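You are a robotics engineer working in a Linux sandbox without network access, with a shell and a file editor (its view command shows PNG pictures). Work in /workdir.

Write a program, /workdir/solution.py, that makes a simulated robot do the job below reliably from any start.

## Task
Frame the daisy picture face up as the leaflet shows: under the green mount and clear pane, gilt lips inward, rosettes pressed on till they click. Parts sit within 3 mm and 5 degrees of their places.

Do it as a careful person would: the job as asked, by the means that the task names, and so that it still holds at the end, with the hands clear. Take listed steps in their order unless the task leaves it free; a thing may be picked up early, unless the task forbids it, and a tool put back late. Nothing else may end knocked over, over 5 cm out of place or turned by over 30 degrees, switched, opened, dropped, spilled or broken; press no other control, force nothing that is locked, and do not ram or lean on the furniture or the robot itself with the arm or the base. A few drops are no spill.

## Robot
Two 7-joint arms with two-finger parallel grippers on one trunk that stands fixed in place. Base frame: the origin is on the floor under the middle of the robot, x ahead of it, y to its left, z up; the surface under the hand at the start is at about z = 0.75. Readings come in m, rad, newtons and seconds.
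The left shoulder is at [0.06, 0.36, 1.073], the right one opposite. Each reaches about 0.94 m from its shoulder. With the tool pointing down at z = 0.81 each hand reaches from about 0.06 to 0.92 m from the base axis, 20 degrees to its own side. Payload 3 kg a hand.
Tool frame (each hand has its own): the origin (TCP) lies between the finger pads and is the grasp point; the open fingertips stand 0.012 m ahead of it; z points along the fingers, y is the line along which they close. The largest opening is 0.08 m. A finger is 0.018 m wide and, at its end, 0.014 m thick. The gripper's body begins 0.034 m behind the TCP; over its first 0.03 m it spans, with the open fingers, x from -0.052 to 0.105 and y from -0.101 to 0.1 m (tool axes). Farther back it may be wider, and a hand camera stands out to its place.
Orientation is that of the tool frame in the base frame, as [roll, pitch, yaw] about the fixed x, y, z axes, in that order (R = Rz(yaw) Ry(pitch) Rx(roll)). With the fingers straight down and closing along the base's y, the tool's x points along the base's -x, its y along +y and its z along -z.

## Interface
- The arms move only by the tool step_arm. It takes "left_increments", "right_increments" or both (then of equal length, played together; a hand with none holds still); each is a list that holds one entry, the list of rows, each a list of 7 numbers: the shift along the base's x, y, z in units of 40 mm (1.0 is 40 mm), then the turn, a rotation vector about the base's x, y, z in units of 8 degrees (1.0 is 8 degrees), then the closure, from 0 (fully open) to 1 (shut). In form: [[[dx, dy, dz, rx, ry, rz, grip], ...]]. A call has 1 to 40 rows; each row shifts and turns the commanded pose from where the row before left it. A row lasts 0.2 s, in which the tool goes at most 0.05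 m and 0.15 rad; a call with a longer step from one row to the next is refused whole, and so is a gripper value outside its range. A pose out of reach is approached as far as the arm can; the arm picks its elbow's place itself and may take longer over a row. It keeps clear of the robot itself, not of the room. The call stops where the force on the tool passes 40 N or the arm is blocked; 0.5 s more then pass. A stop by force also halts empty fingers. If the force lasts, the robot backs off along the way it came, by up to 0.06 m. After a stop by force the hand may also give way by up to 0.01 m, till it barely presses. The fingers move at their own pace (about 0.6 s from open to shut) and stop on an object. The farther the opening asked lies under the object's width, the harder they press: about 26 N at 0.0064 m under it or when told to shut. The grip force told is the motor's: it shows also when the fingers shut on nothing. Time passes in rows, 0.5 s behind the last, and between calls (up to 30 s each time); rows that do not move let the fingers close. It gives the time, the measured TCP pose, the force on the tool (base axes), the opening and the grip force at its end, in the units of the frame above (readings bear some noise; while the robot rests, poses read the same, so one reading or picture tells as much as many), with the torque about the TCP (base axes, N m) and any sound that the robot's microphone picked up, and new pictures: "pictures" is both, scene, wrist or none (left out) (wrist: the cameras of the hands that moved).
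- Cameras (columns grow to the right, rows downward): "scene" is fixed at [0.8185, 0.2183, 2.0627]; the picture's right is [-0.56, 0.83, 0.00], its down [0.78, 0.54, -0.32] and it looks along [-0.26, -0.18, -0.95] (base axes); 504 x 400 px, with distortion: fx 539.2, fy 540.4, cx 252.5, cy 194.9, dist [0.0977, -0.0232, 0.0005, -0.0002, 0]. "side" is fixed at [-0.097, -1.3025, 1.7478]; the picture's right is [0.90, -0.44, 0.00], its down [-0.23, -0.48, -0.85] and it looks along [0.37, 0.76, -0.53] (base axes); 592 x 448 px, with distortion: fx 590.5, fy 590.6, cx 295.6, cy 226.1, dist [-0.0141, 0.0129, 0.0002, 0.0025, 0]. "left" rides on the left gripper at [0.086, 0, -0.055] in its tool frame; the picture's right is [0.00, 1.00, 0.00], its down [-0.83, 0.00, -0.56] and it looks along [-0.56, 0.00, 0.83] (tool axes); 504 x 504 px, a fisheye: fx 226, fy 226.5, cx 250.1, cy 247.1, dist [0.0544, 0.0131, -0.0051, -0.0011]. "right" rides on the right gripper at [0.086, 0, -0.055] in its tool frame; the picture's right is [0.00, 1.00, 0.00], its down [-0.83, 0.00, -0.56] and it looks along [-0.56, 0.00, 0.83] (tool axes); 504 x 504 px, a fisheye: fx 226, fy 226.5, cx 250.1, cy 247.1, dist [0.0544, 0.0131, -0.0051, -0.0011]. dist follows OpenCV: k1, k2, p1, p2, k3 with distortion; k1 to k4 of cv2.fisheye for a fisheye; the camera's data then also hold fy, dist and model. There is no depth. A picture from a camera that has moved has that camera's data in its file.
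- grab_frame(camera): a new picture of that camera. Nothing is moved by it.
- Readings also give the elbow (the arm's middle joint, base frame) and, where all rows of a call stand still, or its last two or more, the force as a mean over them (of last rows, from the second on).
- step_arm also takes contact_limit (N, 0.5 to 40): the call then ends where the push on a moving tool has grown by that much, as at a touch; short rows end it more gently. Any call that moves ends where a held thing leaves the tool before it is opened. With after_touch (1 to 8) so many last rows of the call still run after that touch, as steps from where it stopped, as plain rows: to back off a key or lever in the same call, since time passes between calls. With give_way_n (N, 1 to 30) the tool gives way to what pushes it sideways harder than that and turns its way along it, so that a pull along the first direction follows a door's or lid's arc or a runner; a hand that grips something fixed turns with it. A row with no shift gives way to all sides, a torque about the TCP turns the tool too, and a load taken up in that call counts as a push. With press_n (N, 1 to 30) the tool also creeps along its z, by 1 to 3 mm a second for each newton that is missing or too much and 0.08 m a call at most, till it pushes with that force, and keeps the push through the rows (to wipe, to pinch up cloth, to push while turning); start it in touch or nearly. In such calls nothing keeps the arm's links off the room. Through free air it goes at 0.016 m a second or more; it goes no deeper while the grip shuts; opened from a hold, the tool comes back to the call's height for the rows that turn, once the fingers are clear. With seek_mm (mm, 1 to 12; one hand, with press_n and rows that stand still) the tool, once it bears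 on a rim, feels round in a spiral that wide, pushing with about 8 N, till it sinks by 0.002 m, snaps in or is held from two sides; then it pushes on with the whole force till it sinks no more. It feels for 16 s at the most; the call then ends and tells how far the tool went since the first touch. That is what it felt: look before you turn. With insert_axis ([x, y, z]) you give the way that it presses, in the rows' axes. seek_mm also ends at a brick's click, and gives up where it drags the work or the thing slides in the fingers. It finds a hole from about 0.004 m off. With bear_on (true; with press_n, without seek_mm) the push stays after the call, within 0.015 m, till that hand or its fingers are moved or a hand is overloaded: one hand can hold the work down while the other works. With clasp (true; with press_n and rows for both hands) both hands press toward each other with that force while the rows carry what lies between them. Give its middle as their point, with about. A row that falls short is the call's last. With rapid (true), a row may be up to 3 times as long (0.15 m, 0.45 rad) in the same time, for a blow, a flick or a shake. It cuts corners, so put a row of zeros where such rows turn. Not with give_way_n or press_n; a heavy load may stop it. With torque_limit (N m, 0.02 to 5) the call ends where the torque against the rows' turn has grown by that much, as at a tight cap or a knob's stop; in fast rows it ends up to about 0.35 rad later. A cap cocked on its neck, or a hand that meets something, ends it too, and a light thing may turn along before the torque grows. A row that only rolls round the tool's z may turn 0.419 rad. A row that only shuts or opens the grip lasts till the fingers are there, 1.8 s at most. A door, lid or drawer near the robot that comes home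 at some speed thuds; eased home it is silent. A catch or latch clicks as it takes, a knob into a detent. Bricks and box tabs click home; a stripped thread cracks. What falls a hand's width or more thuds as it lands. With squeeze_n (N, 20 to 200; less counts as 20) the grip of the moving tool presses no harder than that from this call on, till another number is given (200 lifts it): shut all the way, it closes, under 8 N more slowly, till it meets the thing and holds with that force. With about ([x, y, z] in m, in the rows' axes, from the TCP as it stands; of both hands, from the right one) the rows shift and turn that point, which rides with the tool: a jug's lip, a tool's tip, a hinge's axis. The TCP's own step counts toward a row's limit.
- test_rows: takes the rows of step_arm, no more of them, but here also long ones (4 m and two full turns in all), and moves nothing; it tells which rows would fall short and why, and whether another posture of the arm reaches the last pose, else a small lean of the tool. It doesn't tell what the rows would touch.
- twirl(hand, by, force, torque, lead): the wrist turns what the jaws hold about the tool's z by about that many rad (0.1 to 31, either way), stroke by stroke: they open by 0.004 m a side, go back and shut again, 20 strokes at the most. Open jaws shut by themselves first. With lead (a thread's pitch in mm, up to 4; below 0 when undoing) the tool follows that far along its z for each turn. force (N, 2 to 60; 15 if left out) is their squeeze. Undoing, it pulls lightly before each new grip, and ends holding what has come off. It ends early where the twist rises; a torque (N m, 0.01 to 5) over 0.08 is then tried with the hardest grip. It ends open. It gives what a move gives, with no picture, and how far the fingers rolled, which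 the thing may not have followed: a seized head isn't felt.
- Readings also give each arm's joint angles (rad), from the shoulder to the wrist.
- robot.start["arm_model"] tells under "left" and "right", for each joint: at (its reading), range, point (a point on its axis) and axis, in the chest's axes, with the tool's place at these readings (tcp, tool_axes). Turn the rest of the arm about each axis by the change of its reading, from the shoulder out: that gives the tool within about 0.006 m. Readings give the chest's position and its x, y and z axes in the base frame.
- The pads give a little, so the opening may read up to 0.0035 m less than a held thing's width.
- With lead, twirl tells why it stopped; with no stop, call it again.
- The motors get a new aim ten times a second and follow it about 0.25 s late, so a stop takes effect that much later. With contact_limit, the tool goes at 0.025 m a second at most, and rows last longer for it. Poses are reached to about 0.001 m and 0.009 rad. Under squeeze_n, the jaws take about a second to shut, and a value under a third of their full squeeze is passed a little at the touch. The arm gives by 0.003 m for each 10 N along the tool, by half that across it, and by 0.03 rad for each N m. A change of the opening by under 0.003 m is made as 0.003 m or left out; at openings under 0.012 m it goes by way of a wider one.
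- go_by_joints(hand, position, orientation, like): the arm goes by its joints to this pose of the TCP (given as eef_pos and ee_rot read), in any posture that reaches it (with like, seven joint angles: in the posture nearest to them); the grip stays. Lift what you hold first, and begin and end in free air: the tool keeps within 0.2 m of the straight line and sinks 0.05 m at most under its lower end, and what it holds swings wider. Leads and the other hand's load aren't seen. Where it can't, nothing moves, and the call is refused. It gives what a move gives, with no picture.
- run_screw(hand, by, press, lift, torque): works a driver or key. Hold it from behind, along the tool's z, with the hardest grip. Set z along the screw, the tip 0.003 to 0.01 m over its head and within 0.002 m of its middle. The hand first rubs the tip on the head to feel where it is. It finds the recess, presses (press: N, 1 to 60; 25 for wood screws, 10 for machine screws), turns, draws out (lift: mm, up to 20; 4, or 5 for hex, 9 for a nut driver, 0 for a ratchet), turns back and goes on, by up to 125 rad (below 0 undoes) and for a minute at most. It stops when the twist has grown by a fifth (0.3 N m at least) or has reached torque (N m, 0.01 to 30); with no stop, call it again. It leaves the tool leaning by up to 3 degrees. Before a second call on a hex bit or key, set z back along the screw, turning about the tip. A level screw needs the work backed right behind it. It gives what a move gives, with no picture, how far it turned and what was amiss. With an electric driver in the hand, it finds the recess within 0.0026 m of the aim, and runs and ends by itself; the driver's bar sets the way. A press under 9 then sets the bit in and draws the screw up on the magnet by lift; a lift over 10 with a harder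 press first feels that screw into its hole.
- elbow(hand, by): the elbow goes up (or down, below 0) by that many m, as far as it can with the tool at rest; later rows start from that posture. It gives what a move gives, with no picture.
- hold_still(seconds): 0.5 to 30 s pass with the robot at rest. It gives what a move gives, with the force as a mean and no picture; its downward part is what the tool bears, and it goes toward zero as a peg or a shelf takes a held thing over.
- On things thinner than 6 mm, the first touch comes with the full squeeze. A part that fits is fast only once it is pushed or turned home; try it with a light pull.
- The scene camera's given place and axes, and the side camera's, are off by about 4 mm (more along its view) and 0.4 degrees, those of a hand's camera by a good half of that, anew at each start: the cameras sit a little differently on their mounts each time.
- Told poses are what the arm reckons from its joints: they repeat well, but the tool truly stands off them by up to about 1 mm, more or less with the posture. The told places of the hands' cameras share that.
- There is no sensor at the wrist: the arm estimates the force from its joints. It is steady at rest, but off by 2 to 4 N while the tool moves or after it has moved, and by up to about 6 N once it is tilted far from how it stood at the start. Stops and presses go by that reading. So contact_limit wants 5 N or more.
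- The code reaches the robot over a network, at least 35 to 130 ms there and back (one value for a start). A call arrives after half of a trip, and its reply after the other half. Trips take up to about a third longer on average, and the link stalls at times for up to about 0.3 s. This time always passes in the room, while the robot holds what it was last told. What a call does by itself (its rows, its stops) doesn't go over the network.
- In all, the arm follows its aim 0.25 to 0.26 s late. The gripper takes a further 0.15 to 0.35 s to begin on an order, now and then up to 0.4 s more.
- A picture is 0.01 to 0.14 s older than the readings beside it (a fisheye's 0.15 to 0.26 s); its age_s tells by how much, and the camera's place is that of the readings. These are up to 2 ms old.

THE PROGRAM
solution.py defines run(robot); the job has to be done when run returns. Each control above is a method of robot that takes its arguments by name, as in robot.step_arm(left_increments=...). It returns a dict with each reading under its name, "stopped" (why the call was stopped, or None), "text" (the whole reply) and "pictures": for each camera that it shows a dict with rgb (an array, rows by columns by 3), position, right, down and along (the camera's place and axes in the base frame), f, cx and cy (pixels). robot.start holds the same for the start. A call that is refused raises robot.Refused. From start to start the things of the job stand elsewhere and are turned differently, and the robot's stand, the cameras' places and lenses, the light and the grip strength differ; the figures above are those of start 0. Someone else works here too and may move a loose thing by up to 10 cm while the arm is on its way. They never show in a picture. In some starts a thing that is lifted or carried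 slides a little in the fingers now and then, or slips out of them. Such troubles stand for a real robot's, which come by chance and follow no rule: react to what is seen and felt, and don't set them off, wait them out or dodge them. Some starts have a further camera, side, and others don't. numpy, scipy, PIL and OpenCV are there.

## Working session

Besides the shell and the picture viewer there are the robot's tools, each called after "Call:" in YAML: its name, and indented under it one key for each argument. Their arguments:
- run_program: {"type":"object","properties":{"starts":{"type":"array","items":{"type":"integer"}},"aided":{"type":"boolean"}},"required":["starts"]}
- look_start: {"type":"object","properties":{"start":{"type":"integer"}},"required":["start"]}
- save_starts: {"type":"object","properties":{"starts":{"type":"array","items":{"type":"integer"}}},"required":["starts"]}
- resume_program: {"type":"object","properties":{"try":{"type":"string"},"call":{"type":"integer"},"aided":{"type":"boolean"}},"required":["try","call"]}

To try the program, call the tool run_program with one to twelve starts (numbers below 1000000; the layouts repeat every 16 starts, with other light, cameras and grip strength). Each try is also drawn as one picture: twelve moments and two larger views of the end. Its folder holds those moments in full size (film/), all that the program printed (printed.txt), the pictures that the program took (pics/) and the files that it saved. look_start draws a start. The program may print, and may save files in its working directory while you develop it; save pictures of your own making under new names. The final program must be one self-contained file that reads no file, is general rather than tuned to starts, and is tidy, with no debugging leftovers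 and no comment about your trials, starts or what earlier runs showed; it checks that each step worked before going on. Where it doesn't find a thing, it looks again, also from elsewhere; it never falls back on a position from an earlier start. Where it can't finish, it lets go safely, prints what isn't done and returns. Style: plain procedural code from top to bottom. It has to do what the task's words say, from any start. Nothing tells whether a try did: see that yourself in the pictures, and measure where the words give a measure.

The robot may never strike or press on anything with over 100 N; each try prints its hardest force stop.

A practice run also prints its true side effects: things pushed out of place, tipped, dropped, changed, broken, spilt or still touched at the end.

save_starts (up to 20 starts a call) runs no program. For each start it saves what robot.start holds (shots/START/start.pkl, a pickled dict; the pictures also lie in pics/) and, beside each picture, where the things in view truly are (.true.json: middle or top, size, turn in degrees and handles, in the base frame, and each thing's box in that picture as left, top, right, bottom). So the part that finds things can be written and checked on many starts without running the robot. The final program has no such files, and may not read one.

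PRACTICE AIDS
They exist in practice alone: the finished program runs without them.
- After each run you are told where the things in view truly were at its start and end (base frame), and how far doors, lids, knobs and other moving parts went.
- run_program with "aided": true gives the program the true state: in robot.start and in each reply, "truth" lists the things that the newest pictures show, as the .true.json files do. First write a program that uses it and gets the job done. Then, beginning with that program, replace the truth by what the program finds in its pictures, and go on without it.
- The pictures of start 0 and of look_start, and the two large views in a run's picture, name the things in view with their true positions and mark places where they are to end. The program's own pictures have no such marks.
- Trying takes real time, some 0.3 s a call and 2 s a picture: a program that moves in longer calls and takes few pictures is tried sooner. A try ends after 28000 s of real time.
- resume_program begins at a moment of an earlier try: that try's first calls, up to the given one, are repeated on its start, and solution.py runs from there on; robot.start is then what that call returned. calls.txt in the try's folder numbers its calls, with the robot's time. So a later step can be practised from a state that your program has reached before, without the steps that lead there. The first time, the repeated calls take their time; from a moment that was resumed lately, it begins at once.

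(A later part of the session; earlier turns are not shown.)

View /tmp/a.png

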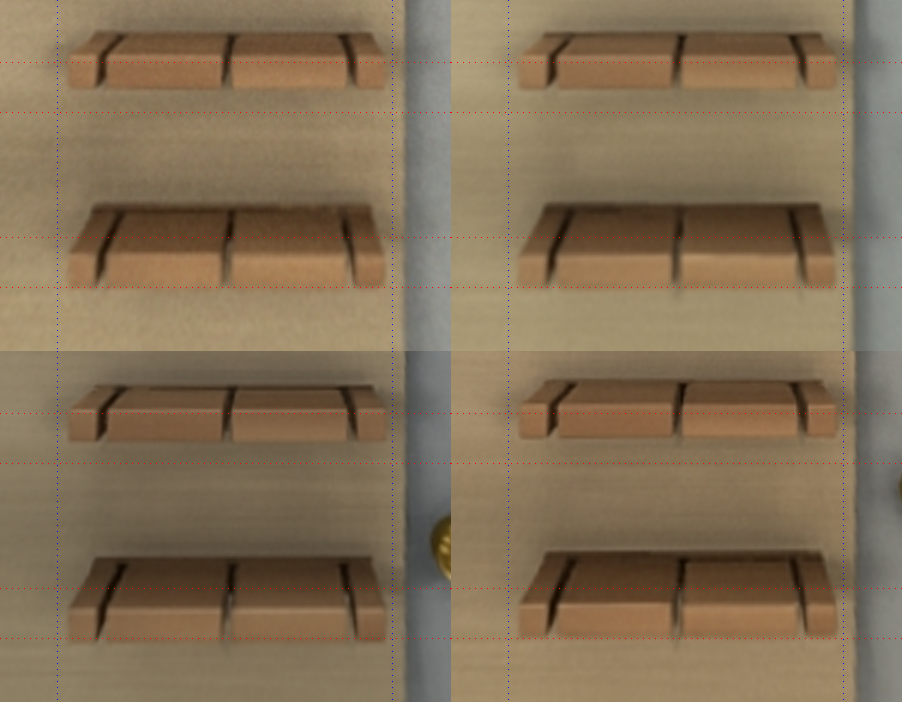

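```bash
cd /workdir && ls && cat mk.sh && wc -l src/*.py && cat src/a_head.py src/c1_vision.py
```

```text
dev
mk.sh
mk_aided.sh
old
pics
runs
shots
solution.py
src
start0
tr.py
# mk.sh [extra.py]: development build with logging; mk.sh final: the plain build
python3 - "$1" <<'P'
import glob,sys
parts=[open(f).read().strip('\n') for f in sorted(glob.glob('src/[a-f]*.py'))]
text='\n\n\n'.join(parts)+'\n'
if sys.argv[1]=='final': text=''.join(l for l in text.splitlines(True) if '# DEV' not in l)
else: text+=''.join(open(f).read() for f in ['dev/trace.py']+sys.argv[1].split())
open('solution.py','w').write(text)
P
python3 -m pyflakes solution.py 2>/dev/null; python3 -c "import ast;ast.parse(open('solution.py').read())"
    97 src/a_head.py
   206 src/b_motion.py
   301 src/c1_vision.py
   292 src/c2_find.py
   189 src/c3_look.py
   318 src/d_plan.py
   346 src/e_sheets.py
   242 src/f_job.py
  1991 total
"""Frames the daisy picture as the leaflet shows.

The picture, the mount and the pane go into the frame's back, the long and then the short rails go
onto their pins with the gilt lips inward, and the four rosettes are pressed on till they click.

Lengths are in metres and angles in degrees. A pose is a pair (position, rotation matrix). The frame's
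own axes have their origin in the middle of the back's plate, x toward the leaflet and y toward the rack.
"""
from itertools import chain, islice, product

import cv2
import numpy as np
from scipy.optimize import least_squares, linprog
from scipy.spatial.transform import Rotation

# The robot.
HANDS = ('left', 'right')
SHOULDER = {'left': np.array([0.06, 0.36]), 'right': np.array([0.06, -0.36])}
SIDE = {'left': 1, 'right': -1}
DOWN = np.diag([-1.0, 1.0, -1.0])
UP = np.array([0.0, 0.0, 1.0])
TIP = 0.012
NEAREST, AT_EASE, FARTHEST = 0.27, 0.31, 0.785
WIDE, HANDS_APART = 0.08, 0.05
UPRIGHT_ARM = [-0.5, -0.46, 0.0, 2.6, 0.0, 1.0, -0.5]

# The kit. Heights count from the top of the back's plate.
TABLE, BOARD, PIN, BLOCK, PEG, RACK = -0.018, -0.006, 0.007, 0.014, 0.020, 0.027
BOARD_MIDDLE, BOARD_HALF = np.array([0.09, 0.0]), np.array([0.26, 0.33])
SHEET = np.array([0.128, 0.168, 0.002])
PLAY, BAND, SLOPE = 0.001, 0.014, 42
SHEETS = (('picture', 0.197), ('mount', 0.258), ('pane', 0.297))
SIZE = {'long rail': np.array([0.155, 0.022, 0.014]), 'short rail': np.array([0.115, 0.022, 0.014]),
        'rosette': np.array([0.029, 0.029, 0.012])}
SEATS = {'long rail': [(0.069, 0, 0.007, 90), (-0.069, 0, 0.007, -90)],
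         'short rail': [(0, 0.089, 0.007, 180), (0, -0.089, 0.007, 0)],
         'rosette': [(x, y, 0.021, 0) for x in (0.07, -0.07) for y in (0.09, -0.09)]}
# The rolls about its length in which a rail comes to rest: how much higher its middle then lies, and how rare that is.
POSTURES = {0: (0.0, 0.0), -43: (0.0005, 0.03), 180: (0.0, 0.03), 80: (0.003, 0.08), -90: (0.004, 0.08)}

MOST_STEPS, MOST_SETBACKS = 120, 12

# What is known of the robot and the room while the program runs.
state = {}


class Setback(Exception):
    """A step did not work out."""


def turned(yaw, pitch=0.0, roll=0.0):
    return Rotation.from_euler('ZYX', [yaw, pitch, roll], degrees=True).as_matrix()


def heading(vector):
    return np.degrees(np.arctan2(vector[1], vector[0]))


def wrapped(angle):
    return (angle + 180) % 360 - 180


def lean(part):
    return np.degrees(np.arccos(np.clip(part['R'][2, 2], -1, 1)))


def from_frame(point):
    origin, axes = state['frame']
    return origin + np.asarray(point, float) @ axes.T


def to_frame(point):
    origin, axes = state['frame']
    return (np.asarray(point, float) - origin) @ axes


def frame_yaw():
    return heading(state['frame'][1][:, 0])


def level(height):
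    return state['frame'][0][2] + height


def past_rim(point, inset=0.0):
    """The way from the board's outline out to a point, in the frame's axes; none for a point over the board."""
    offset = to_frame(point)[:2] - BOARD_MIDDLE
    return offset - np.clip(offset, inset - BOARD_HALF, BOARD_HALF - inset)


def at_seat(kind, seat):
    return {'kind': kind, 'p': from_frame(seat[:3]), 'R': turned(frame_yaw() + seat[3])}


def seated():
    """The rails and rosettes that are in their places."""
    return [at_seat(kind, seat) for kind, seats in SEATS.items() for seat in seats if seat not in state['free'][kind]]
# ---------------------------------------------------------------- shapes
# A shape is a list of convex solids, each of one material. A body is a shape at a pose.

NOTHING, WOOD, GOLD, SHEETING, MASKED = range(5)


def prism(outline, low, high, material):
    """An upright solid over a counter-clockwise outline: its bounding planes and points along its edges."""
    outline = np.array(outline, float)
    sides = np.roll(outline, -1, axis=0) - outline
    normals = np.column_stack([sides[:, 1], -sides[:, 0], np.zeros(len(sides))]) / np.linalg.norm(sides, axis=1, keepdims=True)
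    edges = [(np.append(corner, z), np.append(side, 0)) for corner, side in zip(outline, sides) for z in (low, high)]
    edges += [(np.append(corner, low), (high - low) * UP) for corner in outline]
    points, tangents = [], []
    for start, span in edges:
        count = int(np.ceil(np.linalg.norm(span) / 0.003))
        points += [start + span * (i + 0.5) / count for i in range(count)]
        tangents += [span / np.linalg.norm(span)] * count
    return {'normals': np.vstack([normals, UP, -UP]), 'offsets': np.append((normals[:, :2] * outline).sum(1), [high, -low]),
            'outline': outline, 'top': high, 'points': np.array(points), 'tangents': np.array(tangents), 'material': material}


def box(middle, half, low, high, material):
    return prism(np.array(middle) + np.array([(1, 1), (-1, 1), (-1, -1), (1, -1)]) * half, low, high, material)


def drum(middle, radius, low, high, material):
    return prism([middle + radius * turned(angle)[:2, 0] for angle in range(0, 360, 15)], low, high, material)


def rail_shape(length):
    """A rail about its middle, with x along it and the gilt lip toward y."""
    strips = ((-0.0095, 0.004, -0.007, 0.0, WOOD), (-0.0109, 0.0074, 0.0, 0.0068, WOOD), (0.0074, 0.0108, 0.0005, 0.006, GOLD))
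    return [box((0, (near + far) / 2), (length / 2, (far - near) / 2), *rest) for near, far, *rest in strips]


CORNERS = [np.array([x, y]) for x in (1, -1) for y in (1, -1)]
TAPER = [(0.038, 0.05), (0.018, 0.101), (-0.018, 0.101), (-0.038, 0.05)]
SHAPE = {
    'long rail': rail_shape(SIZE['long rail'][0]),
    'short rail': rail_shape(SIZE['short rail'][0]),
    'rosette': [drum((0, 0), 0.0142, -0.0053, 0.0033, GOLD)],
    'sheet': [box((0, 0), SHEET[:2] / 2, -0.001, 0.001, SHEETING)],
    'mount': [box(side * (SHEET[:2] - BAND) / 2, np.where(side, BAND, SHEET[:2]) / 2, -0.001, 0.001, SHEETING)
              for side in np.array([(1, 0), (-1, 0), (0, 1), (0, -1)])],
    'back': [box((0, 0), (0.08, 0.1), BOARD, 0, WOOD)]
    + [box(corner * (0.069, 0.089), (0.0106, 0.0106), 0, BLOCK, WOOD) for corner in CORNERS]
    + [box(corner * (0.07, 0.09), (0.003, 0.003), BLOCK, PEG, MASKED) for corner in CORNERS],
    'cleats': [box((x, 0), (0.006, 0.052), BOARD, 0.001, MASKED) for x in (0.0845, -0.0845)]
    + [box((0, y), (0.042, 0.006), BOARD, 0.001, MASKED) for y in (0.1045, -0.1045)],
    'pins': [box(corner * place, (0.002, 0.002), 0, PIN, NOTHING) for corner in CORNERS
             for place in ((0.072, 0.045), (0.03, 0.092))],
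    'notched blocks': [box(corner * place, half, 0, BLOCK, NOTHING) for corner in CORNERS
                       for place, half in (((0.0723, 0.089), (0.0073, 0.0106)), ((0.069, 0.0923), (0.0106, 0.0073)))],
    'rack': [box((x, 0.25), (0.01, 0.067), BOARD, RACK, MASKED) for x in (0.025, -0.045)],
    'leaflet': [prism([(0.145, BOARD), (0.35, BOARD), (0.28, 0.265)], -0.213, 0.213, MASKED)],
    'board': [box(BOARD_MIDDLE, BOARD_HALF, TABLE, BOARD, NOTHING)],
    'hand': [box((-0.008, 0), (0.044, 0.101), -0.1, -0.034, MASKED), box((0.055, 0), (0.05, 0.045), -0.1, -0.034, MASKED),
             box((0, 0), (0.06, 0.06), -0.24, -0.1, MASKED)],
    'slim hand': [prism(TAPER + [(-x, -y) for x, y in TAPER], -0.1, -0.041, MASKED), box((0, 0), (0.06, 0.06), -0.24, -0.1, MASKED),
                  box((0, 0), (0.052, 0.03), -0.1, -0.045, MASKED), box((0.075, 0), (0.025, 0.045), -0.1, -0.053, MASKED)],
    'jaw': [box((0, thick / 2), (0.01, thick / 2), -0.034, end, MASKED)
            for thick, end in ((0.015, TIP), (0.021, -0.004), (0.028, -0.013))],
    'gripper': [box((-0.012, 0), (0.04, 0.105), -0.15, -0.033, MASKED)],
    'finger': [box((0, 0.008), (0.011, 0.009), -0.012, 0.014, MASKED), box((0, 0.018), (0.013, 0.019), -0.04, -0.002, MASKED)],
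}


def body(part):
    return SHAPE[part['kind']], part['p'], part['R']


def fixtures():
    origin, axes = state['frame']
    return [(SHAPE['cleats'] + SHAPE['rack'], origin, axes), (SHAPE['leaflet'], origin, axes @ turned(0, 0, 90))]


def back():
    return SHAPE['back'], *state['frame']


def board():
    return SHAPE['board'], *state['frame']


def sheet_shape(layer):
    return SHAPE.get(SHEETS[layer][0], SHAPE['sheet'])


def next_sheet(middle, axes):
    return sheet_shape(state['laid']), middle, axes


def laid_sheets():
    return [(SHAPE['sheet'], from_frame([0, 0, (layer + 0.5) * SHEET[2]]), state['frame'][1]) for layer in range(state['laid'])]


def racked_sheet(slot):
    return SHAPE['sheet'], from_frame([-0.01, slot, SHEET[1] / 2 - 0.001]), state['frame'][1] @ turned(0, 0, 90)


def waiting_sheets():
    """The sheets whose turn comes after the present one's."""
    return [racked_sheet(slot) for _, slot in SHEETS[state['laid'] + 1:]]


def fingers_at(shape, position, axes, opening):
    return [(shape, position + side * opening / 2 * axes[:, 1], axes * (side, side, 1)) for side in (1, -1)]


def edge_points(bodies):
    return np.vstack([position + solid['points'] @ axes.T for shape, position, axes in bodies for solid in shape])


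def reaches_into(points, bodies, margin):
    for shape, position, axes in bodies:
        local = (points - position) @ axes
        if any((local @ solid['normals'].T < solid['offsets'] + margin).all(axis=1).any() for solid in shape):
            return True
    return False


def clear_of(own, others, margin):
    """Whether some bodies keep a margin from some others and from the table."""
    points = edge_points(own)
    return not (points[:, 2].min() < level(TABLE) + margin or reaches_into(points, others, margin)
                or reaches_into(edge_points(others), own, margin))


def materials_met(origin, rays, bodies):
    """The material that each ray from a point meets first."""
    nearest, met = np.full(len(rays), np.inf), np.full(len(rays), NOTHING)
    for shape, position, axes in bodies:
        start, directions = (origin - position) @ axes, rays @ axes
        for solid in shape:
            facing = directions @ solid['normals'].T + 1e-15
            crossing = (solid['offsets'] - solid['normals'] @ start) / facing
            enter = np.where(facing < 0, crossing, -np.inf).max(axis=1)
            hit = (0 < enter) & (enter < np.where(facing > 0, crossing, np.inf).min(axis=1)) & (enter < nearest)
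            nearest[hit], met[hit] = enter[hit], solid['material']
    return met


# ---------------------------------------------------------------- pictures

def gripper_of(hand):
    return [(SHAPE['gripper'], *tool(hand))] + fingers_at(SHAPE['finger'], *tool(hand), width_held(hand))


def make_view(hand, picture):
    return {'hand': hand, 'picture': picture, 'gripper': gripper_of(hand),
            'rgb': cv2.GaussianBlur(picture['rgb'].astype(np.float32), (0, 0), 0.7) + 4}


def camera(view, correction=None):
    """A view's camera pose, with the shift and the turn found for that camera's mount."""
    picture = view['picture']
    correction = state['mount'][view['hand']] if correction is None else correction
    axes = np.column_stack([picture['right'], picture['down'], picture['along']])
    return picture['position'] + axes @ correction[:3], axes @ Rotation.from_rotvec(correction[3:]).as_matrix()


def pixels(view, points):
    """Where points show in the fisheye picture, and whether they show at all."""
    picture = view['picture']
    position, axes = camera(view)
    local = (points - position) @ axes
    radius = np.hypot(local[..., 0], local[..., 1]) + 1e-12
    angle = np.arctan2(radius, local[..., 2])
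    scale = angle * np.polyval([*picture['dist'][::-1], 1], angle ** 2) / radius
    u, v = picture['f'] * local[..., 0] * scale + picture['cx'], picture['fy'] * local[..., 1] * scale + picture['cy']
    rows, columns = view['rgb'].shape[:2]
    return u, v, (angle < 1.06) & (u > 1) & (u < columns - 2) & (v > 1) & (v < rows - 2)


def colours_at(view, points):
    """The colours at a two-way array of points, and where there are any."""
    u, v, shown = pixels(view, points)
    return cv2.remap(view['rgb'], np.float32(u), np.float32(v), cv2.INTER_LINEAR, borderMode=cv2.BORDER_REPLICATE), shown


def unmasked(view, points, bodies):
    origin = camera(view)[0]
    return (materials_met(origin, (points - origin).reshape(-1, 3), view['gripper'] + bodies) != MASKED).reshape(points.shape[:-1])


def grid(middle, axes, half, pitch):
    """Points over a rectangle; x counts down the rows and y along the columns."""
    x, y = (pitch * np.arange(-round(reach / pitch), round(reach / pitch) + 1) for reach in half)
    return middle + x[:, None, None] * axes[:, 0] + y[None, :, None] * axes[:, 1]


def balance(view):
    """Scales a view's colours so that the bare board reads one in each of them."""
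    points = grid(from_frame([*BOARD_MIDDLE, BOARD]), state['frame'][1], BOARD_HALF - 0.01, 0.01)
    colours, shown = colours_at(view, points)
    outside = (np.abs(to_frame(points)[..., :2]) > (0.1, 0.12)).any(axis=-1)
    bare = colours[shown & outside & unmasked(view, points, fixtures())]
    if len(bare) > 60:
        state['board_colour'][view['hand']] = np.median(bare, axis=0)
    view['rgb'] = view['rgb'] / state['board_colour'][view['hand']]
    return view


def likeness(colours):
    """How much colours look like dark wood and like gold, each from 0 to 1."""
    red, blue = np.log(colours[..., 0] / colours[..., 1]), np.log(colours[..., 2] / colours[..., 1])
    return {WOOD: np.clip((red + 0.62 * blue - 0.02) / 0.06, 0, 1),
            GOLD: np.clip((-blue - 0.1) / 0.2, 0, 1) * np.clip((red + 0.06) / 0.06, 0, 1)}


# ---------------------------------------------------------------- fitting shapes to pictures

PIXEL = 1 / 226
CONTRAST = np.array([(0, 0, 0), (2.0, -3.5, 0.5), (0.5, 1.5, -2.0), (0, 0, 0)], np.float32)


def trace_edges(view, targets, others, span):
    """Seeks the targets' outlines within some pixels of where they should be.

    Gives the outline points that should show, which of them were found, and for each the plane through
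    the camera, in the camera's axes, in which the edge was seen.
    """
    origin, axes = camera(view)
    points = edge_points(targets)
    tangents = np.vstack([solid['tangents'] @ turn.T for shape, _, turn in targets for solid in shape])
    own = np.concatenate([[solid['material']] * len(solid['points']) for shape, _, _ in targets for solid in shape])
    rays = (points - origin) / np.linalg.norm(points - origin, axis=1, keepdims=True)
    outward = np.cross(tangents, rays)
    usable = (own != MASKED) & (np.linalg.norm(outward, axis=1) > 0.2) & pixels(view, points)[2]
    points, tangents, own, rays, outward = (each[usable] for each in (points, tangents, own, rays, outward))
    outward *= PIXEL / np.linalg.norm(outward, axis=1, keepdims=True)
    bodies = view['gripper'] + targets + others
    met = np.array([materials_met(origin, rays + step * outward, bodies) for step in (-2, -1, -0.05, 0.05, 1, 2)])
    flip = met[3] == own
    met[:, flip], outward[flip] = met[::-1, flip], -outward[flip]
    deep, within, inside, outside, _, beyond = met
    usable = (within == own) & (inside == own) & (outside != own) & (beyond == outside) & (met != MASKED).all(axis=0)
    usable &= (own != WOOD) | ((outside != GOLD) & (deep == WOOD))
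    points, tangents, own, rays, outward = (each[usable] for each in (points, tangents, own, rays, outward))
    if len(points) == 0:
        return points, np.zeros(0, bool), points
    steps = np.arange(-span - 1.5, span + 1.6, 0.5)
    colours, shown = colours_at(view, origin + rays[:, None] + steps[:, None] * outward[:, None])
    change, steps = colours[:, :-4] - colours[:, 4:], steps[2:-2]
    fall = np.where(own[:, None] == SHEETING, 2.5 * np.linalg.norm(change / (colours[:, :-4] + colours[:, 4:]), axis=2),
                    np.einsum('nsc,nc->ns', change, CONTRAST[own]))
    peaks = (fall[:, 1:-1] >= fall[:, :-2]) & (fall[:, 1:-1] > fall[:, 2:])
    rating = np.where(peaks, fall[:, 1:-1], 0) * np.exp(-0.5 * (steps[1:-1] / span) ** 2)
    rows, best = np.arange(len(points)), rating.argmax(axis=1) + 1
    before, at, after = (fall[rows, best + k] for k in (-1, 0, 1))
    offset = steps[best] + 0.25 * (after - before) / np.maximum(2 * at - before - after, 1e-6)
    found = (rating.max(axis=1) > 0) & (at > 0.1) & shown[rows, best + 2]
    planes = np.cross(tangents, rays + offset[:, None] * outward)
    planes *= (np.sign((planes * outward).sum(axis=1)) / np.linalg.norm(planes, axis=1))[:, None]
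    return points, found, planes @ axes


def fit(views, targets, others, doubt, spans, mount_doubt=None):
    """Moves the targets as one till their outlines lie on the edges in the pictures.

    The doubt tells how far the first target may be off, along and about its own axes. With a doubt
    about the mount, the camera is corrected too. Gives that target's pose and the share of the outline seen.
    """
    hand, (_, pivot, start_axes) = views[0]['hand'], targets[0]
    scale = np.array([*doubt[:3], *np.radians(doubt[3:]), 0.5])
    if mount_doubt:
        scale = np.array([*scale, *[mount_doubt[0]] * 3, *[np.radians(mount_doubt[1])] * 3])
    guess = np.zeros(len(scale))

    def motion(values):
        offset, spin = (values[:6] * scale[:6]).reshape(2, 3) @ start_axes.T
        return pivot + offset, Rotation.from_rotvec(spin).as_matrix()

    def misfit(values, edges):
        position, turn = motion(values)
        errors = []
        for view, points, planes in edges:
            origin, axes = camera(view, values[7:] * scale[7:] if mount_doubt else None)
            rays = (position + points @ turn.T - origin) @ axes
            errors.append((planes * rays).sum(axis=1) / np.linalg.norm(rays, axis=1) / PIXEL + values[6] * scale[6])
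        return np.concatenate(errors)

    def cost(values, edges, slack):
        errors = misfit(values, edges)
        return np.append(np.sign(errors) * slack * np.sqrt(np.log1p((errors / slack) ** 2)), values)

    for span in spans:
        position, turn = motion(guess)
        moved = [(shape, position + turn @ (place - pivot), turn @ axes) for shape, place, axes in targets]
        traced = [(view, *trace_edges(view, moved, others, span)) for view in views]
        edges = [(view, (points[found] - position) @ turn, planes[found]) for view, points, found, planes in traced]
        guess = least_squares(cost, guess, args=(edges, span / 4), method='lm', xtol=1e-4).x
        if mount_doubt:
            state['mount'][hand] = guess[7:] * scale[7:]
    position, turn = motion(guess)
    expected = sum(len(points) for _, points, _, _ in traced)
    state['debug'] = (traced, misfit(guess, edges), guess[6] * scale[6])  # DEV
    return (position, turn @ start_axes), (np.abs(misfit(guess, edges)) < 1.0).sum() / max(expected, 30)
```

```bash
cd /workdir && cat src/e_sheets.py
```

```text
# ---------------------------------------------------------------- the sheets
# A sheet's edges are named by the turn from the frame's axes to axes whose y points out through that edge.
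# What the hand holds is given as the pose, in the tool's axes, of the sheet's middle with the held edge's axes.

CLEAR_HEIGHT, BITE, STEEPEST = RACK + 0.012, 0.018, 30
EDGES = (0, 90, 180, 270)


def half_sizes(edge):
    """Half of a sheet's size along an edge and across it."""
    return SHEET[:2] / 2 if edge % 180 == 0 else SHEET[1::-1] / 2


def lowest_corner(middle, axes, edge):
    return middle[2] - np.abs(axes[2, :2]) @ half_sizes(edge)


def over_pocket(held, edge, x, y, z, slope, skew=0.0):
    """The hand's pose when the leading corner of the held sheet is so far from its place in the pocket."""
    (along, across), pocket = half_sizes(edge), turned(frame_yaw() + edge)
    axes = pocket @ turned(skew, 0, slope)
    corner = state['frame'][0] + pocket @ [along + x, y - across - PLAY, state['laid'] * SHEET[2] + z]
    return hand_for(held, corner + axes @ [-along, across, 0], axes)


def way_to_pocket(hand, held, edge, position, attitude):
    """Waypoints that bring the lifted sheet over the frame, and only there turn it to its slope."""
    goal, goal_attitude = over_pocket(held, edge, 0, 0.025, PEG + 0.008, SLOPE)
    start_attitude, goal_attitude = unwound(hand, position, attitude), unwound(hand, goal, goal_attitude)
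    middle, goal_middle = position + tool_axes(attitude) @ held[0], goal + tool_axes(goal_attitude) @ held[0]
    way = []
    for share in np.linspace(0, 1, 7):
        attitude = start_attitude + share * (goal_attitude - start_attitude)
        axes = tool_axes(attitude)
        rise = level(CLEAR_HEIGHT) - lowest_corner(goal_middle, axes @ held[1], edge) if share else middle[2] - goal_middle[2]
        way.append((goal_middle + max(rise, 0) * UP - axes @ held[0], attitude))
    return way + [(goal, goal_attitude)]


def under_sheet(held, edge, slope):
    """The hand's pose and opening when its lower finger bears the raised edge of a sheet that stands in the pocket."""
    across, pocket, fallen = half_sizes(edge)[1], turned(frame_yaw() + edge), 39 - slope
    grip, facing = -held[0] @ held[1][:, 0], np.sign(-held[1][0, 0])
    axes, opening = pocket @ tool_axes((0, 0, 0.3 * fallen - 46)), min(WIDE, 0.024 + 0.004 * fallen)
    foot = np.array([grip, 0.0005 - across - PLAY, state['laid'] * SHEET[2]])
    point = state['frame'][0] + pocket @ (foot + 2 * across * turned(0, 0, slope)[:, 1])
    return point - axes @ [0, opening / 2, 0.0003 * fallen - 0.004], attitude_from(axes * (facing, facing, 1)), opening


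def stand_in_pocket(hand, held, edge):
    """Stands the held sheet's lower edge in the pocket's far end, one corner first; tells whether nothing was in the way."""
    def pose(x, y, z, skew):
        return over_pocket(held, edge, x, y, z, SLOPE, skew)

    move(hand, pose(-0.004, 0.02, 0.012, -4), step=0.008)
    if not comes_down(hand, pose(-0.004, 0.013, 0.0035, -4), 0.003):
        return False
    settle(hand, *pose(-0.004, 0.013, 0.0035, -4))
    move(hand, pose(-0.004, 0.0025, 0.0035, -4), pose(0.002, 0.0025, 0.0035, -4), pose(0.002, 0.0025, 0.0035, 0),
         pose(0, 0.0015, 0.003, 0), pose(0, 0, 0.0015, 0), step=0.002, turn=1)
    return True


def let_down(hand, held, edge):
    """Lowers the raised edge of the sheet that stands in the pocket on one finger, and draws that finger out."""
    set_opening(hand, 0.012)
    over_pins = min(0.004, 0.2 * abs(held[0] @ held[1][:, 0]))
    last = np.degrees((0.0205 + over_pins) / (2 * half_sizes(edge)[1]))
    move(hand, *[under_sheet(held, edge, slope) for slope in np.linspace(39, last, 17)], step=0.02)
    outward = turned(frame_yaw() + edge)[:, 1]
    shift(hand, 0.012 * outward, step=0.001)
    shift(hand, 0.06 * UP - 0.01 * outward)
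    move(hand, (from_frame([0, 0, 0.09]) + 0.03 * outward, (attitude_of(hand)[0], 0, 0)))


def take_from_rack(middle, axes):
    """Lifts a sheet out of its slot by the middle of its top edge and leans it back; gives how it is held."""
    top, attitude = middle - axes[:, 1] * SHEET[1] / 2 + SHEET[1] * UP, (frame_yaw(), 0, 0)
    set_opening('left', 0.034)
    travel('left', top + (TIP + 0.01) * UP, frame_yaw())
    settle('left', top + (TIP + 0.01) * UP, attitude)
    if not comes_down('left', (top - 0.012 * UP, attitude), 0.005):
        raise Setback('the fingers met something over the sheet')
    set_opening('left', 0)
    check_sheet_held('left')
    position, hand_axes = tool('left')
    held = hand_axes.T @ [*(top - position)[:2] * (1, 0), top[2] - position[2] - SHEET[1] / 2], DOWN @ turned(0, 0, 90)
    lifted = position + (level(CLEAR_HEIGHT) + SHEET[1] - top[2]) * UP
    move('left', (lifted, attitude), (lifted, (frame_yaw(), 0, -22)), step=0.008, turn=4)
    return held


def check_sheet_held(hand):
    if not 0.0006 < width_held(hand) < 0.004:
        raise Setback('the fingers did not shut on the sheet')


def scoop(middle, axes, edge, slack, offset, facing, angle, bite):
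    """A way to take a fallen sheet by an edge with fingers that stand steeper than the sheet by an angle.

    The lower finger pushes the sheet on by its slack and raises the edge till the sheet has swung into
    line with the fingers, which then shut.
    """
    across, hand_axes = half_sizes(edge)[1], axes @ tool_axes((0, 0, angle - 90))
    attitude, foot = attitude_from(hand_axes * (facing, facing, 1)), middle + slack + axes @ [offset, -across, 0]

    def bearing(share, opening, short=0.0):
        rim = foot + (2 * across - 0.002) * axes @ turned(0, 0, share * angle)[:, 1]
        return rim + hand_axes @ [0, short - opening / 2, np.interp(share, (0.5, 1), (bite, BITE)) - TIP], attitude, opening

    swing = [bearing(share, min(WIDE, 0.012 + 0.002 * (1 - share) * angle)) for share in np.linspace(0, 1, 7)]
    own = (tool_axes((0, 0, -90)) * (facing, facing, 1)).T
    held = own @ [-offset, BITE - TIP - across, 0], own
    hung, shut = tool_axes(attitude), bearing(1, SHEET[2])
    rise = max(level(CLEAR_HEIGHT) - lowest_corner(shut[0] + hung @ held[0], hung @ own, edge), 0.005)
    beside = bearing(0, swing[0][2], 0.006)[0] - slack
    drawn_back = beside - 0.05 * hand_axes[:, 2]
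    approach = [(point, attitude, swing[0][2]) for point in (np.array([*drawn_back[:2], level(0.29)]), drawn_back, beside)]
    return {'held': held, 'approach': approach, 'swing': swing + [(shut[0] + rise * UP, attitude, SHEET[2])]}


def passes(way, others):
    """Whether the hand stays clear of some bodies along waypoints (position, attitude, opening)."""
    for start, end in zip(way, way[1:]):
        for share in np.linspace(1, 0, int(np.linalg.norm(end[0] - start[0]) / 0.02) + 2):
            position, axes = start[0] + share * (end[0] - start[0]), tool_axes(end[1] if share > 0.5 else start[1])
            jaws = fingers_at(SHAPE['jaw'], position, axes, end[2])
            if not (clear_of(jaws, others, 0.001) and clear_of([(SHAPE['slim hand'], position, axes)], others, 0.004)):
                return False
    return True


def around_sheets():
    return fixtures() + [back(), board(), (SHAPE['pins'], *state['frame'])] + waiting_sheets()


def stop_for(middle, axes, edge):
    """How far a sheet that is pushed at an edge slides before its far edge is stopped, and where along that edge."""
    (along, across), forward, room = half_sizes(edge), -turned(heading(axes[:, 1]))[:, 0], around_sheets()
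    offsets = np.linspace(-along, along, 29)
    foot = middle + 0.002 * UP - across * axes[:, 1] + offsets[:, None] * axes[:, 0]
    for gap in (0.002, 0.005, 0.008):
        if reaches_into(foot + gap * forward, room, 0):
            met = [reaches_into(point[None] + (gap + 0.005) * forward, room, 0) for point in foot]
            return (gap - 0.002) * forward, offsets[met]
    return 0 * forward, offsets[:0]


def scoops(middle, axes, sure=True):
    """The scoops for which the hand has room, least askew first, each with a hand and the pocket's edge to go to.

    A steep finger pushes a sheet away, so a scoop is sure only if the finger lies flat or the sheet is stopped behind it.
    """
    room, stops = around_sheets(), {edge: stop_for(middle, axes @ turned(edge), edge) for edge in EDGES}
    options = [(edge, share * half_sizes(edge)[0], facing, angle, bite) for edge in EDGES for facing in (1, -1)
               for share in (0, 0.3, -0.3, 0.6, -0.6, 0.85, -0.85) for angle in range(0, 66, 6) for bite in (BITE, 0.012, 0.007)]
    for edge, offset, facing, angle, bite in sorted(options, key=lambda option: option[3] + 300 * abs(option[1]) - 2500 * option[4]):
        (slack, met), own = stops[edge], axes @ turned(edge)
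        _, flatness, descent = own[2] @ tool_axes((0, 0, angle - 90))
        stopped = (met < offset + 0.02).any() and (met > offset - 0.02).any()
        if descent > -0.3 or (sure and not (stopped or angle < 10 or abs(flatness) > np.cos(np.radians(STEEPEST)))):
            continue
        plan = scoop(middle, own, edge, slack, offset, facing, angle, bite)
        plan['grasp'] = {'position': plan['swing'][0][0], 'yaw': plan['swing'][0][1][0]}
        if not (passes(plan['approach'][::-1], room) and passes(plan['swing'], room)):
            continue
        for hand, goal in (('left', 0), ('right', 90), ('left', 90), ('right', 180)):
            fitting = (edge - goal) % (360 if state['laid'] == 0 else 180) == 0
            if fitting and not times_failed(hand, plan['grasp']):
                onward = [(*pose, SHEET[2]) for pose in way_to_pocket(hand, plan['held'], goal, *plan['swing'][-1][:2])]
                onward += [under_sheet(plan['held'], goal, slope) for slope in (39, 22, 7)]
                wrist = max(abs(wrist_turn(hand, point, turn[0])) for point, turn, _ in (onward[0], onward[-1]))
                if wrist < 140 and passes(plan['swing'][-1:] + onward[:-1], room):
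                    plan['option'] = [edge, float(np.round(offset, 3)), facing, angle, bite, bool(stopped), float(np.round(np.linalg.norm(slack), 3))]  # DEV
                    yield dict(plan, hand=hand, edge=goal, way=plan['approach'] + plan['swing'] + onward)


def take_fallen(plan):
    hand, measured_in = plan['hand'], state['frame'][0]
    call_on(hand)
    offset = state['frame'][0] - measured_in
    high, near, beside, *swing, lifted = ((position + offset, *rest) for position, *rest in plan['approach'] + plan['swing'])
    move(hand, high)
    move(hand, (near[0] + 0.02 * UP, *near[1:]), step=0.02)
    move(hand, near, beside, step=0.005, contact_limit=9)
    if np.linalg.norm(tool(hand)[0] - beside[0]) > 0.003:
        move(hand, near, high, step=0.02)
        raise Setback('the fingers met something beside the fallen sheet')
    move(hand, swing[0], step=0.002)
    move(hand, *swing[1:], step=0.002)
    if 'tell' in globals(): tell('swung', hand)  # DEV
    set_opening(hand, 0)
    note('  swung', mm(width_held(hand)))  # DEV
    move(hand, lifted[:2], step=0.004)
    check_sheet_held(hand)


def bring_to_pocket(hand, held, edge):
    move(hand, *way_to_pocket(hand, held, edge, tool(hand)[0], attitude_of(hand)), step=0.02, turn=4)
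    for _ in range(3):
        held = look_at_held_sheet(hand, held, edge)
        if stand_in_pocket(hand, held, edge):
            break
        move(hand, over_pocket(held, edge, 0, 0.025, PEG + 0.008, SLOPE), step=0.008)
    let_down(hand, held, edge)


def slid_poses(middle, axes, spot, by, inset):
    """The poses, 2 mm apart, of a sheet that is pressed at a spot and slid along, till it catches on something."""
    steps, pressed = int(np.linalg.norm(by) / 0.002) + 1, 0.97 * (spot - middle)
    poses = [(middle, axes)]
    for step in range(steps):
        (middle, axes), lifted = resting(middle + by / steps, axes, pressed, inset)
        if lifted > (0.001 + 0.003 * np.hypot(*axes[:2, 2]) if step else 0.004):
            break
        poses.append((middle, axes))
    return poses


def in_pocket(middle, axes, slack=0.003):
    square = abs(wrapped(heading(axes[:, 0]) - frame_yaw())) < 2.5
    return square and np.linalg.norm(to_frame(middle) - [0, 0, (state['laid'] + 0.5) * SHEET[2]]) < slack


def lies_flat():
    """Feels on both sides whether the sheet is down in the pocket."""
    top = (state['laid'] + 1) * SHEET[2]
    felt = [feel_height('left', from_frame([x, y, top]), frame_yaw()) for x, y in ((0.052, -0.02), (-0.052, 0.02))]
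    return np.abs(felt).max() < 0.0014 and np.mean(felt) > -0.001


def pressing_spots(middle, axes):
    """Spots for the fingertips, each with the way out through its edge.

    One is by the sheet's lowest edge. Others are by a short edge that lies on the rack, where a press levels the sheet.
    """
    edge = max(EDGES, key=lambda edge: -(axes @ turned(edge))[2, 1] * half_sizes(edge)[1])
    outward = (axes @ turned(edge))[:, 1]
    yield middle + (half_sizes(edge)[1] - 0.01) * outward, outward
    for side, offset in product((1, -1), (0, 0.02, -0.02)):
        spot = middle + axes @ [offset, side * (SHEET[1] / 2 - 0.005), 0]
        (levelled, level_axes), _ = resting(middle, axes, 0.97 * (spot - middle), 0.0015)
        if abs(levelled[2] - level(RACK)) < 0.002 and level_axes[2, 2] > 0.999 and spot[2] < level(RACK + 0.008):
            yield np.array([*spot[:2], levelled[2]]), side * axes[:, 1]


def slidings(middle, axes, spot, outward, path, opening):
    """The ways in which a hand has room to slide a sheet, upright or leaning over it."""
    pressed = [next_sheet(middle, axes), next_sheet(*resting(middle, axes, 0.97 * (spot - middle), 0.0015)[0])]
    for hand, turn, pitch in chain(product(HANDS, (180, 0), [0]), product(HANDS, [0], [-32])):
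        attitude = (heading(outward) + turn, pitch, 0)
        way = [(spot + step + (TIP + 0.006) * UP, attitude, opening) for step in (0.2 * UP, 0 * UP, path[-1])]
        grasp = {'position': spot + path[-1], 'yaw': attitude[0]}
        if (abs(wrist_turn(hand, spot, attitude[0])) < 150 and not times_failed(hand, grasp) and passes(way, around_sheets())
                and clear_of([(SHAPE['slim hand'], way[1][0], tool_axes(attitude))], pressed, 0.004)):
            yield {'hand': hand, 'way': way, 'grasp': grasp, 'slide': (spot, path, attitude, opening)}


def pushes_home(middle, axes):
    """Ways to slide a sheet that lies on the frame into the pocket, wiggling its corners into their notches."""
    (spot, outward), by = next(pressing_spots(middle, axes)), (state['frame'][0] - middle) * (1, 1, 0)
    if np.linalg.norm(by) < 0.08 and in_pocket(*resting(*slid_poses(middle, axes, spot, by, 0.004)[-1], 0 * UP, 0.004)[0]):
        wiggle = [(-0.005, 0.0025), (-0.003, -0.0025)] if by @ outward > 0.006 else []
        path = [by + turned(heading(outward)) @ [*off, 0] for off in wiggle + [(0.002, 0)]]
        yield from slidings(middle, axes, spot, outward, path, 0)


def nudges(middle, axes, more=0):
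    """Ways to slide a fallen sheet to where it can be scooped up or pushed home, at once or after so many more nudges."""
    options = []
    for (spot, outward), direction in product(pressing_spots(middle, axes), (180, 90, -90, 135, -135, 0, 45, -45)):
        poses = slid_poses(middle, axes, spot, 0.08 * turned(heading(axes[:, 0]) + direction)[:, 0], 0.0015)
        counts = {len(poses) - 1} if more else {8, 15, 25, len(poses) - 1}
        options += [(count, spot, outward, poses[count]) for count in counts if 2 < count < len(poses)]
    for _, spot, outward, pose in sorted(options, key=lambda option: option[0]):
        by, end = (pose[0] - middle) * (1, 1, 0), resting(*pose, 0 * UP, 0.0015)[0]
        off_the_board = to_frame(end[0])[0] < min(-0.08, to_frame(middle)[0])
        toward_rack = by @ state['frame'][1][:, 1] > 0.005
        if off_the_board or (toward_rack and reaches_into(edge_points([next_sheet(*end)]), waiting_sheets(), 0.003)):
            continue
        ways = list(slidings(middle, axes, spot, outward, [by], 0.04 if spot[2] < level(RACK) else 0))
        if ways and any(nudges(*end, more - 1) if more else chain(pushes_home(*end), scoops(*end))):
            yield from ways


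def first_feasible(plans):
    """The first of some plans that the arm can follow; it is not tried a second time."""
    for plan in islice(plans, 25):
        if arm_follows(plan['hand'], plan['way']):
            state['failed'].append((plan['hand'], plan['grasp']))
            return plan
    return None


def recover_sheet():
    """Brings a sheet that has fallen into the pocket, unless it lies there already."""
    for _ in range(5):
        pose = find_fallen_sheet()
        if pose is None or (in_pocket(*pose, 0.007) and lies_flat()):
            return
        park('left')
        plan = (first_feasible(pushes_home(*pose)) or first_feasible(scoops(*pose)) or first_feasible(nudges(*pose))
                or first_feasible(nudges(*pose, 1)) or first_feasible(scoops(*pose, sure=False)))
        if plan is None:
            raise Setback('there is no way to take the fallen sheet')
        note('  plan', plan['hand'], *([mm(plan['slide'][1]), np.round(plan['slide'][2]), mm(to_frame(plan['slide'][0])), plan['slide'][3]] if 'slide' in plan else [plan['edge'], plan['option'], np.round(plan['swing'][0][1])]))  # DEV
        if 'slide' not in plan:
            take_fallen(plan)
            bring_to_pocket(plan['hand'], plan['held'], plan['edge'])
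            return
        slide(plan['hand'], *plan['slide'])
        check_frame()
    raise Setback('the fallen sheet does not slide to where it can be taken')


def check_sheet_laid():
    """Feels that the sheet lies flat in the pocket and sees that it is not turned out of the notches."""
    call_on('left')
    name, top = SHEETS[state['laid']][0], (state['laid'] + 1) * SHEET[2]
    if not lies_flat():
        raise Setback(f'the {name} does not lie flat in the pocket')
    set_opening('left', WIDE)
    view, middle = look_from('left', from_frame([0.02, 0, 0.09]), frame_yaw()), from_frame([0, 0, top - SHEET[2] / 2])
    for yaw in frame_yaw() + np.array([6, -6]):
        sheet = next_sheet(middle, turned(yaw))
        (_, axes), share = fit([view], [sheet], fixtures() + [back()], (0.001, 0.001, FIRM, FIRM, FIRM, 1), (5, 3, 2))
        note('  twist', '%.1f %.2f' % (heading(axes[:, 0]) - frame_yaw(), share))  # DEV
        if share > 0.75 and not in_pocket(middle, axes):
            raise Setback(f'the {name} lies askew in the pocket')
    if name == 'picture' and not shows_daisies(view):
        raise Setback('the picture does not lie face up')
    return view


def put_in_sheet():
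    call_on('left')
    pose = find_racked_sheet(SHEETS[state['laid']][1])
    if pose is None:
        recover_sheet()
    else:
        bring_to_pocket('left', take_from_rack(*pose), 0)
    view = check_sheet_laid()
    state['laid'] += 1
    follow_frame(view, [])
```

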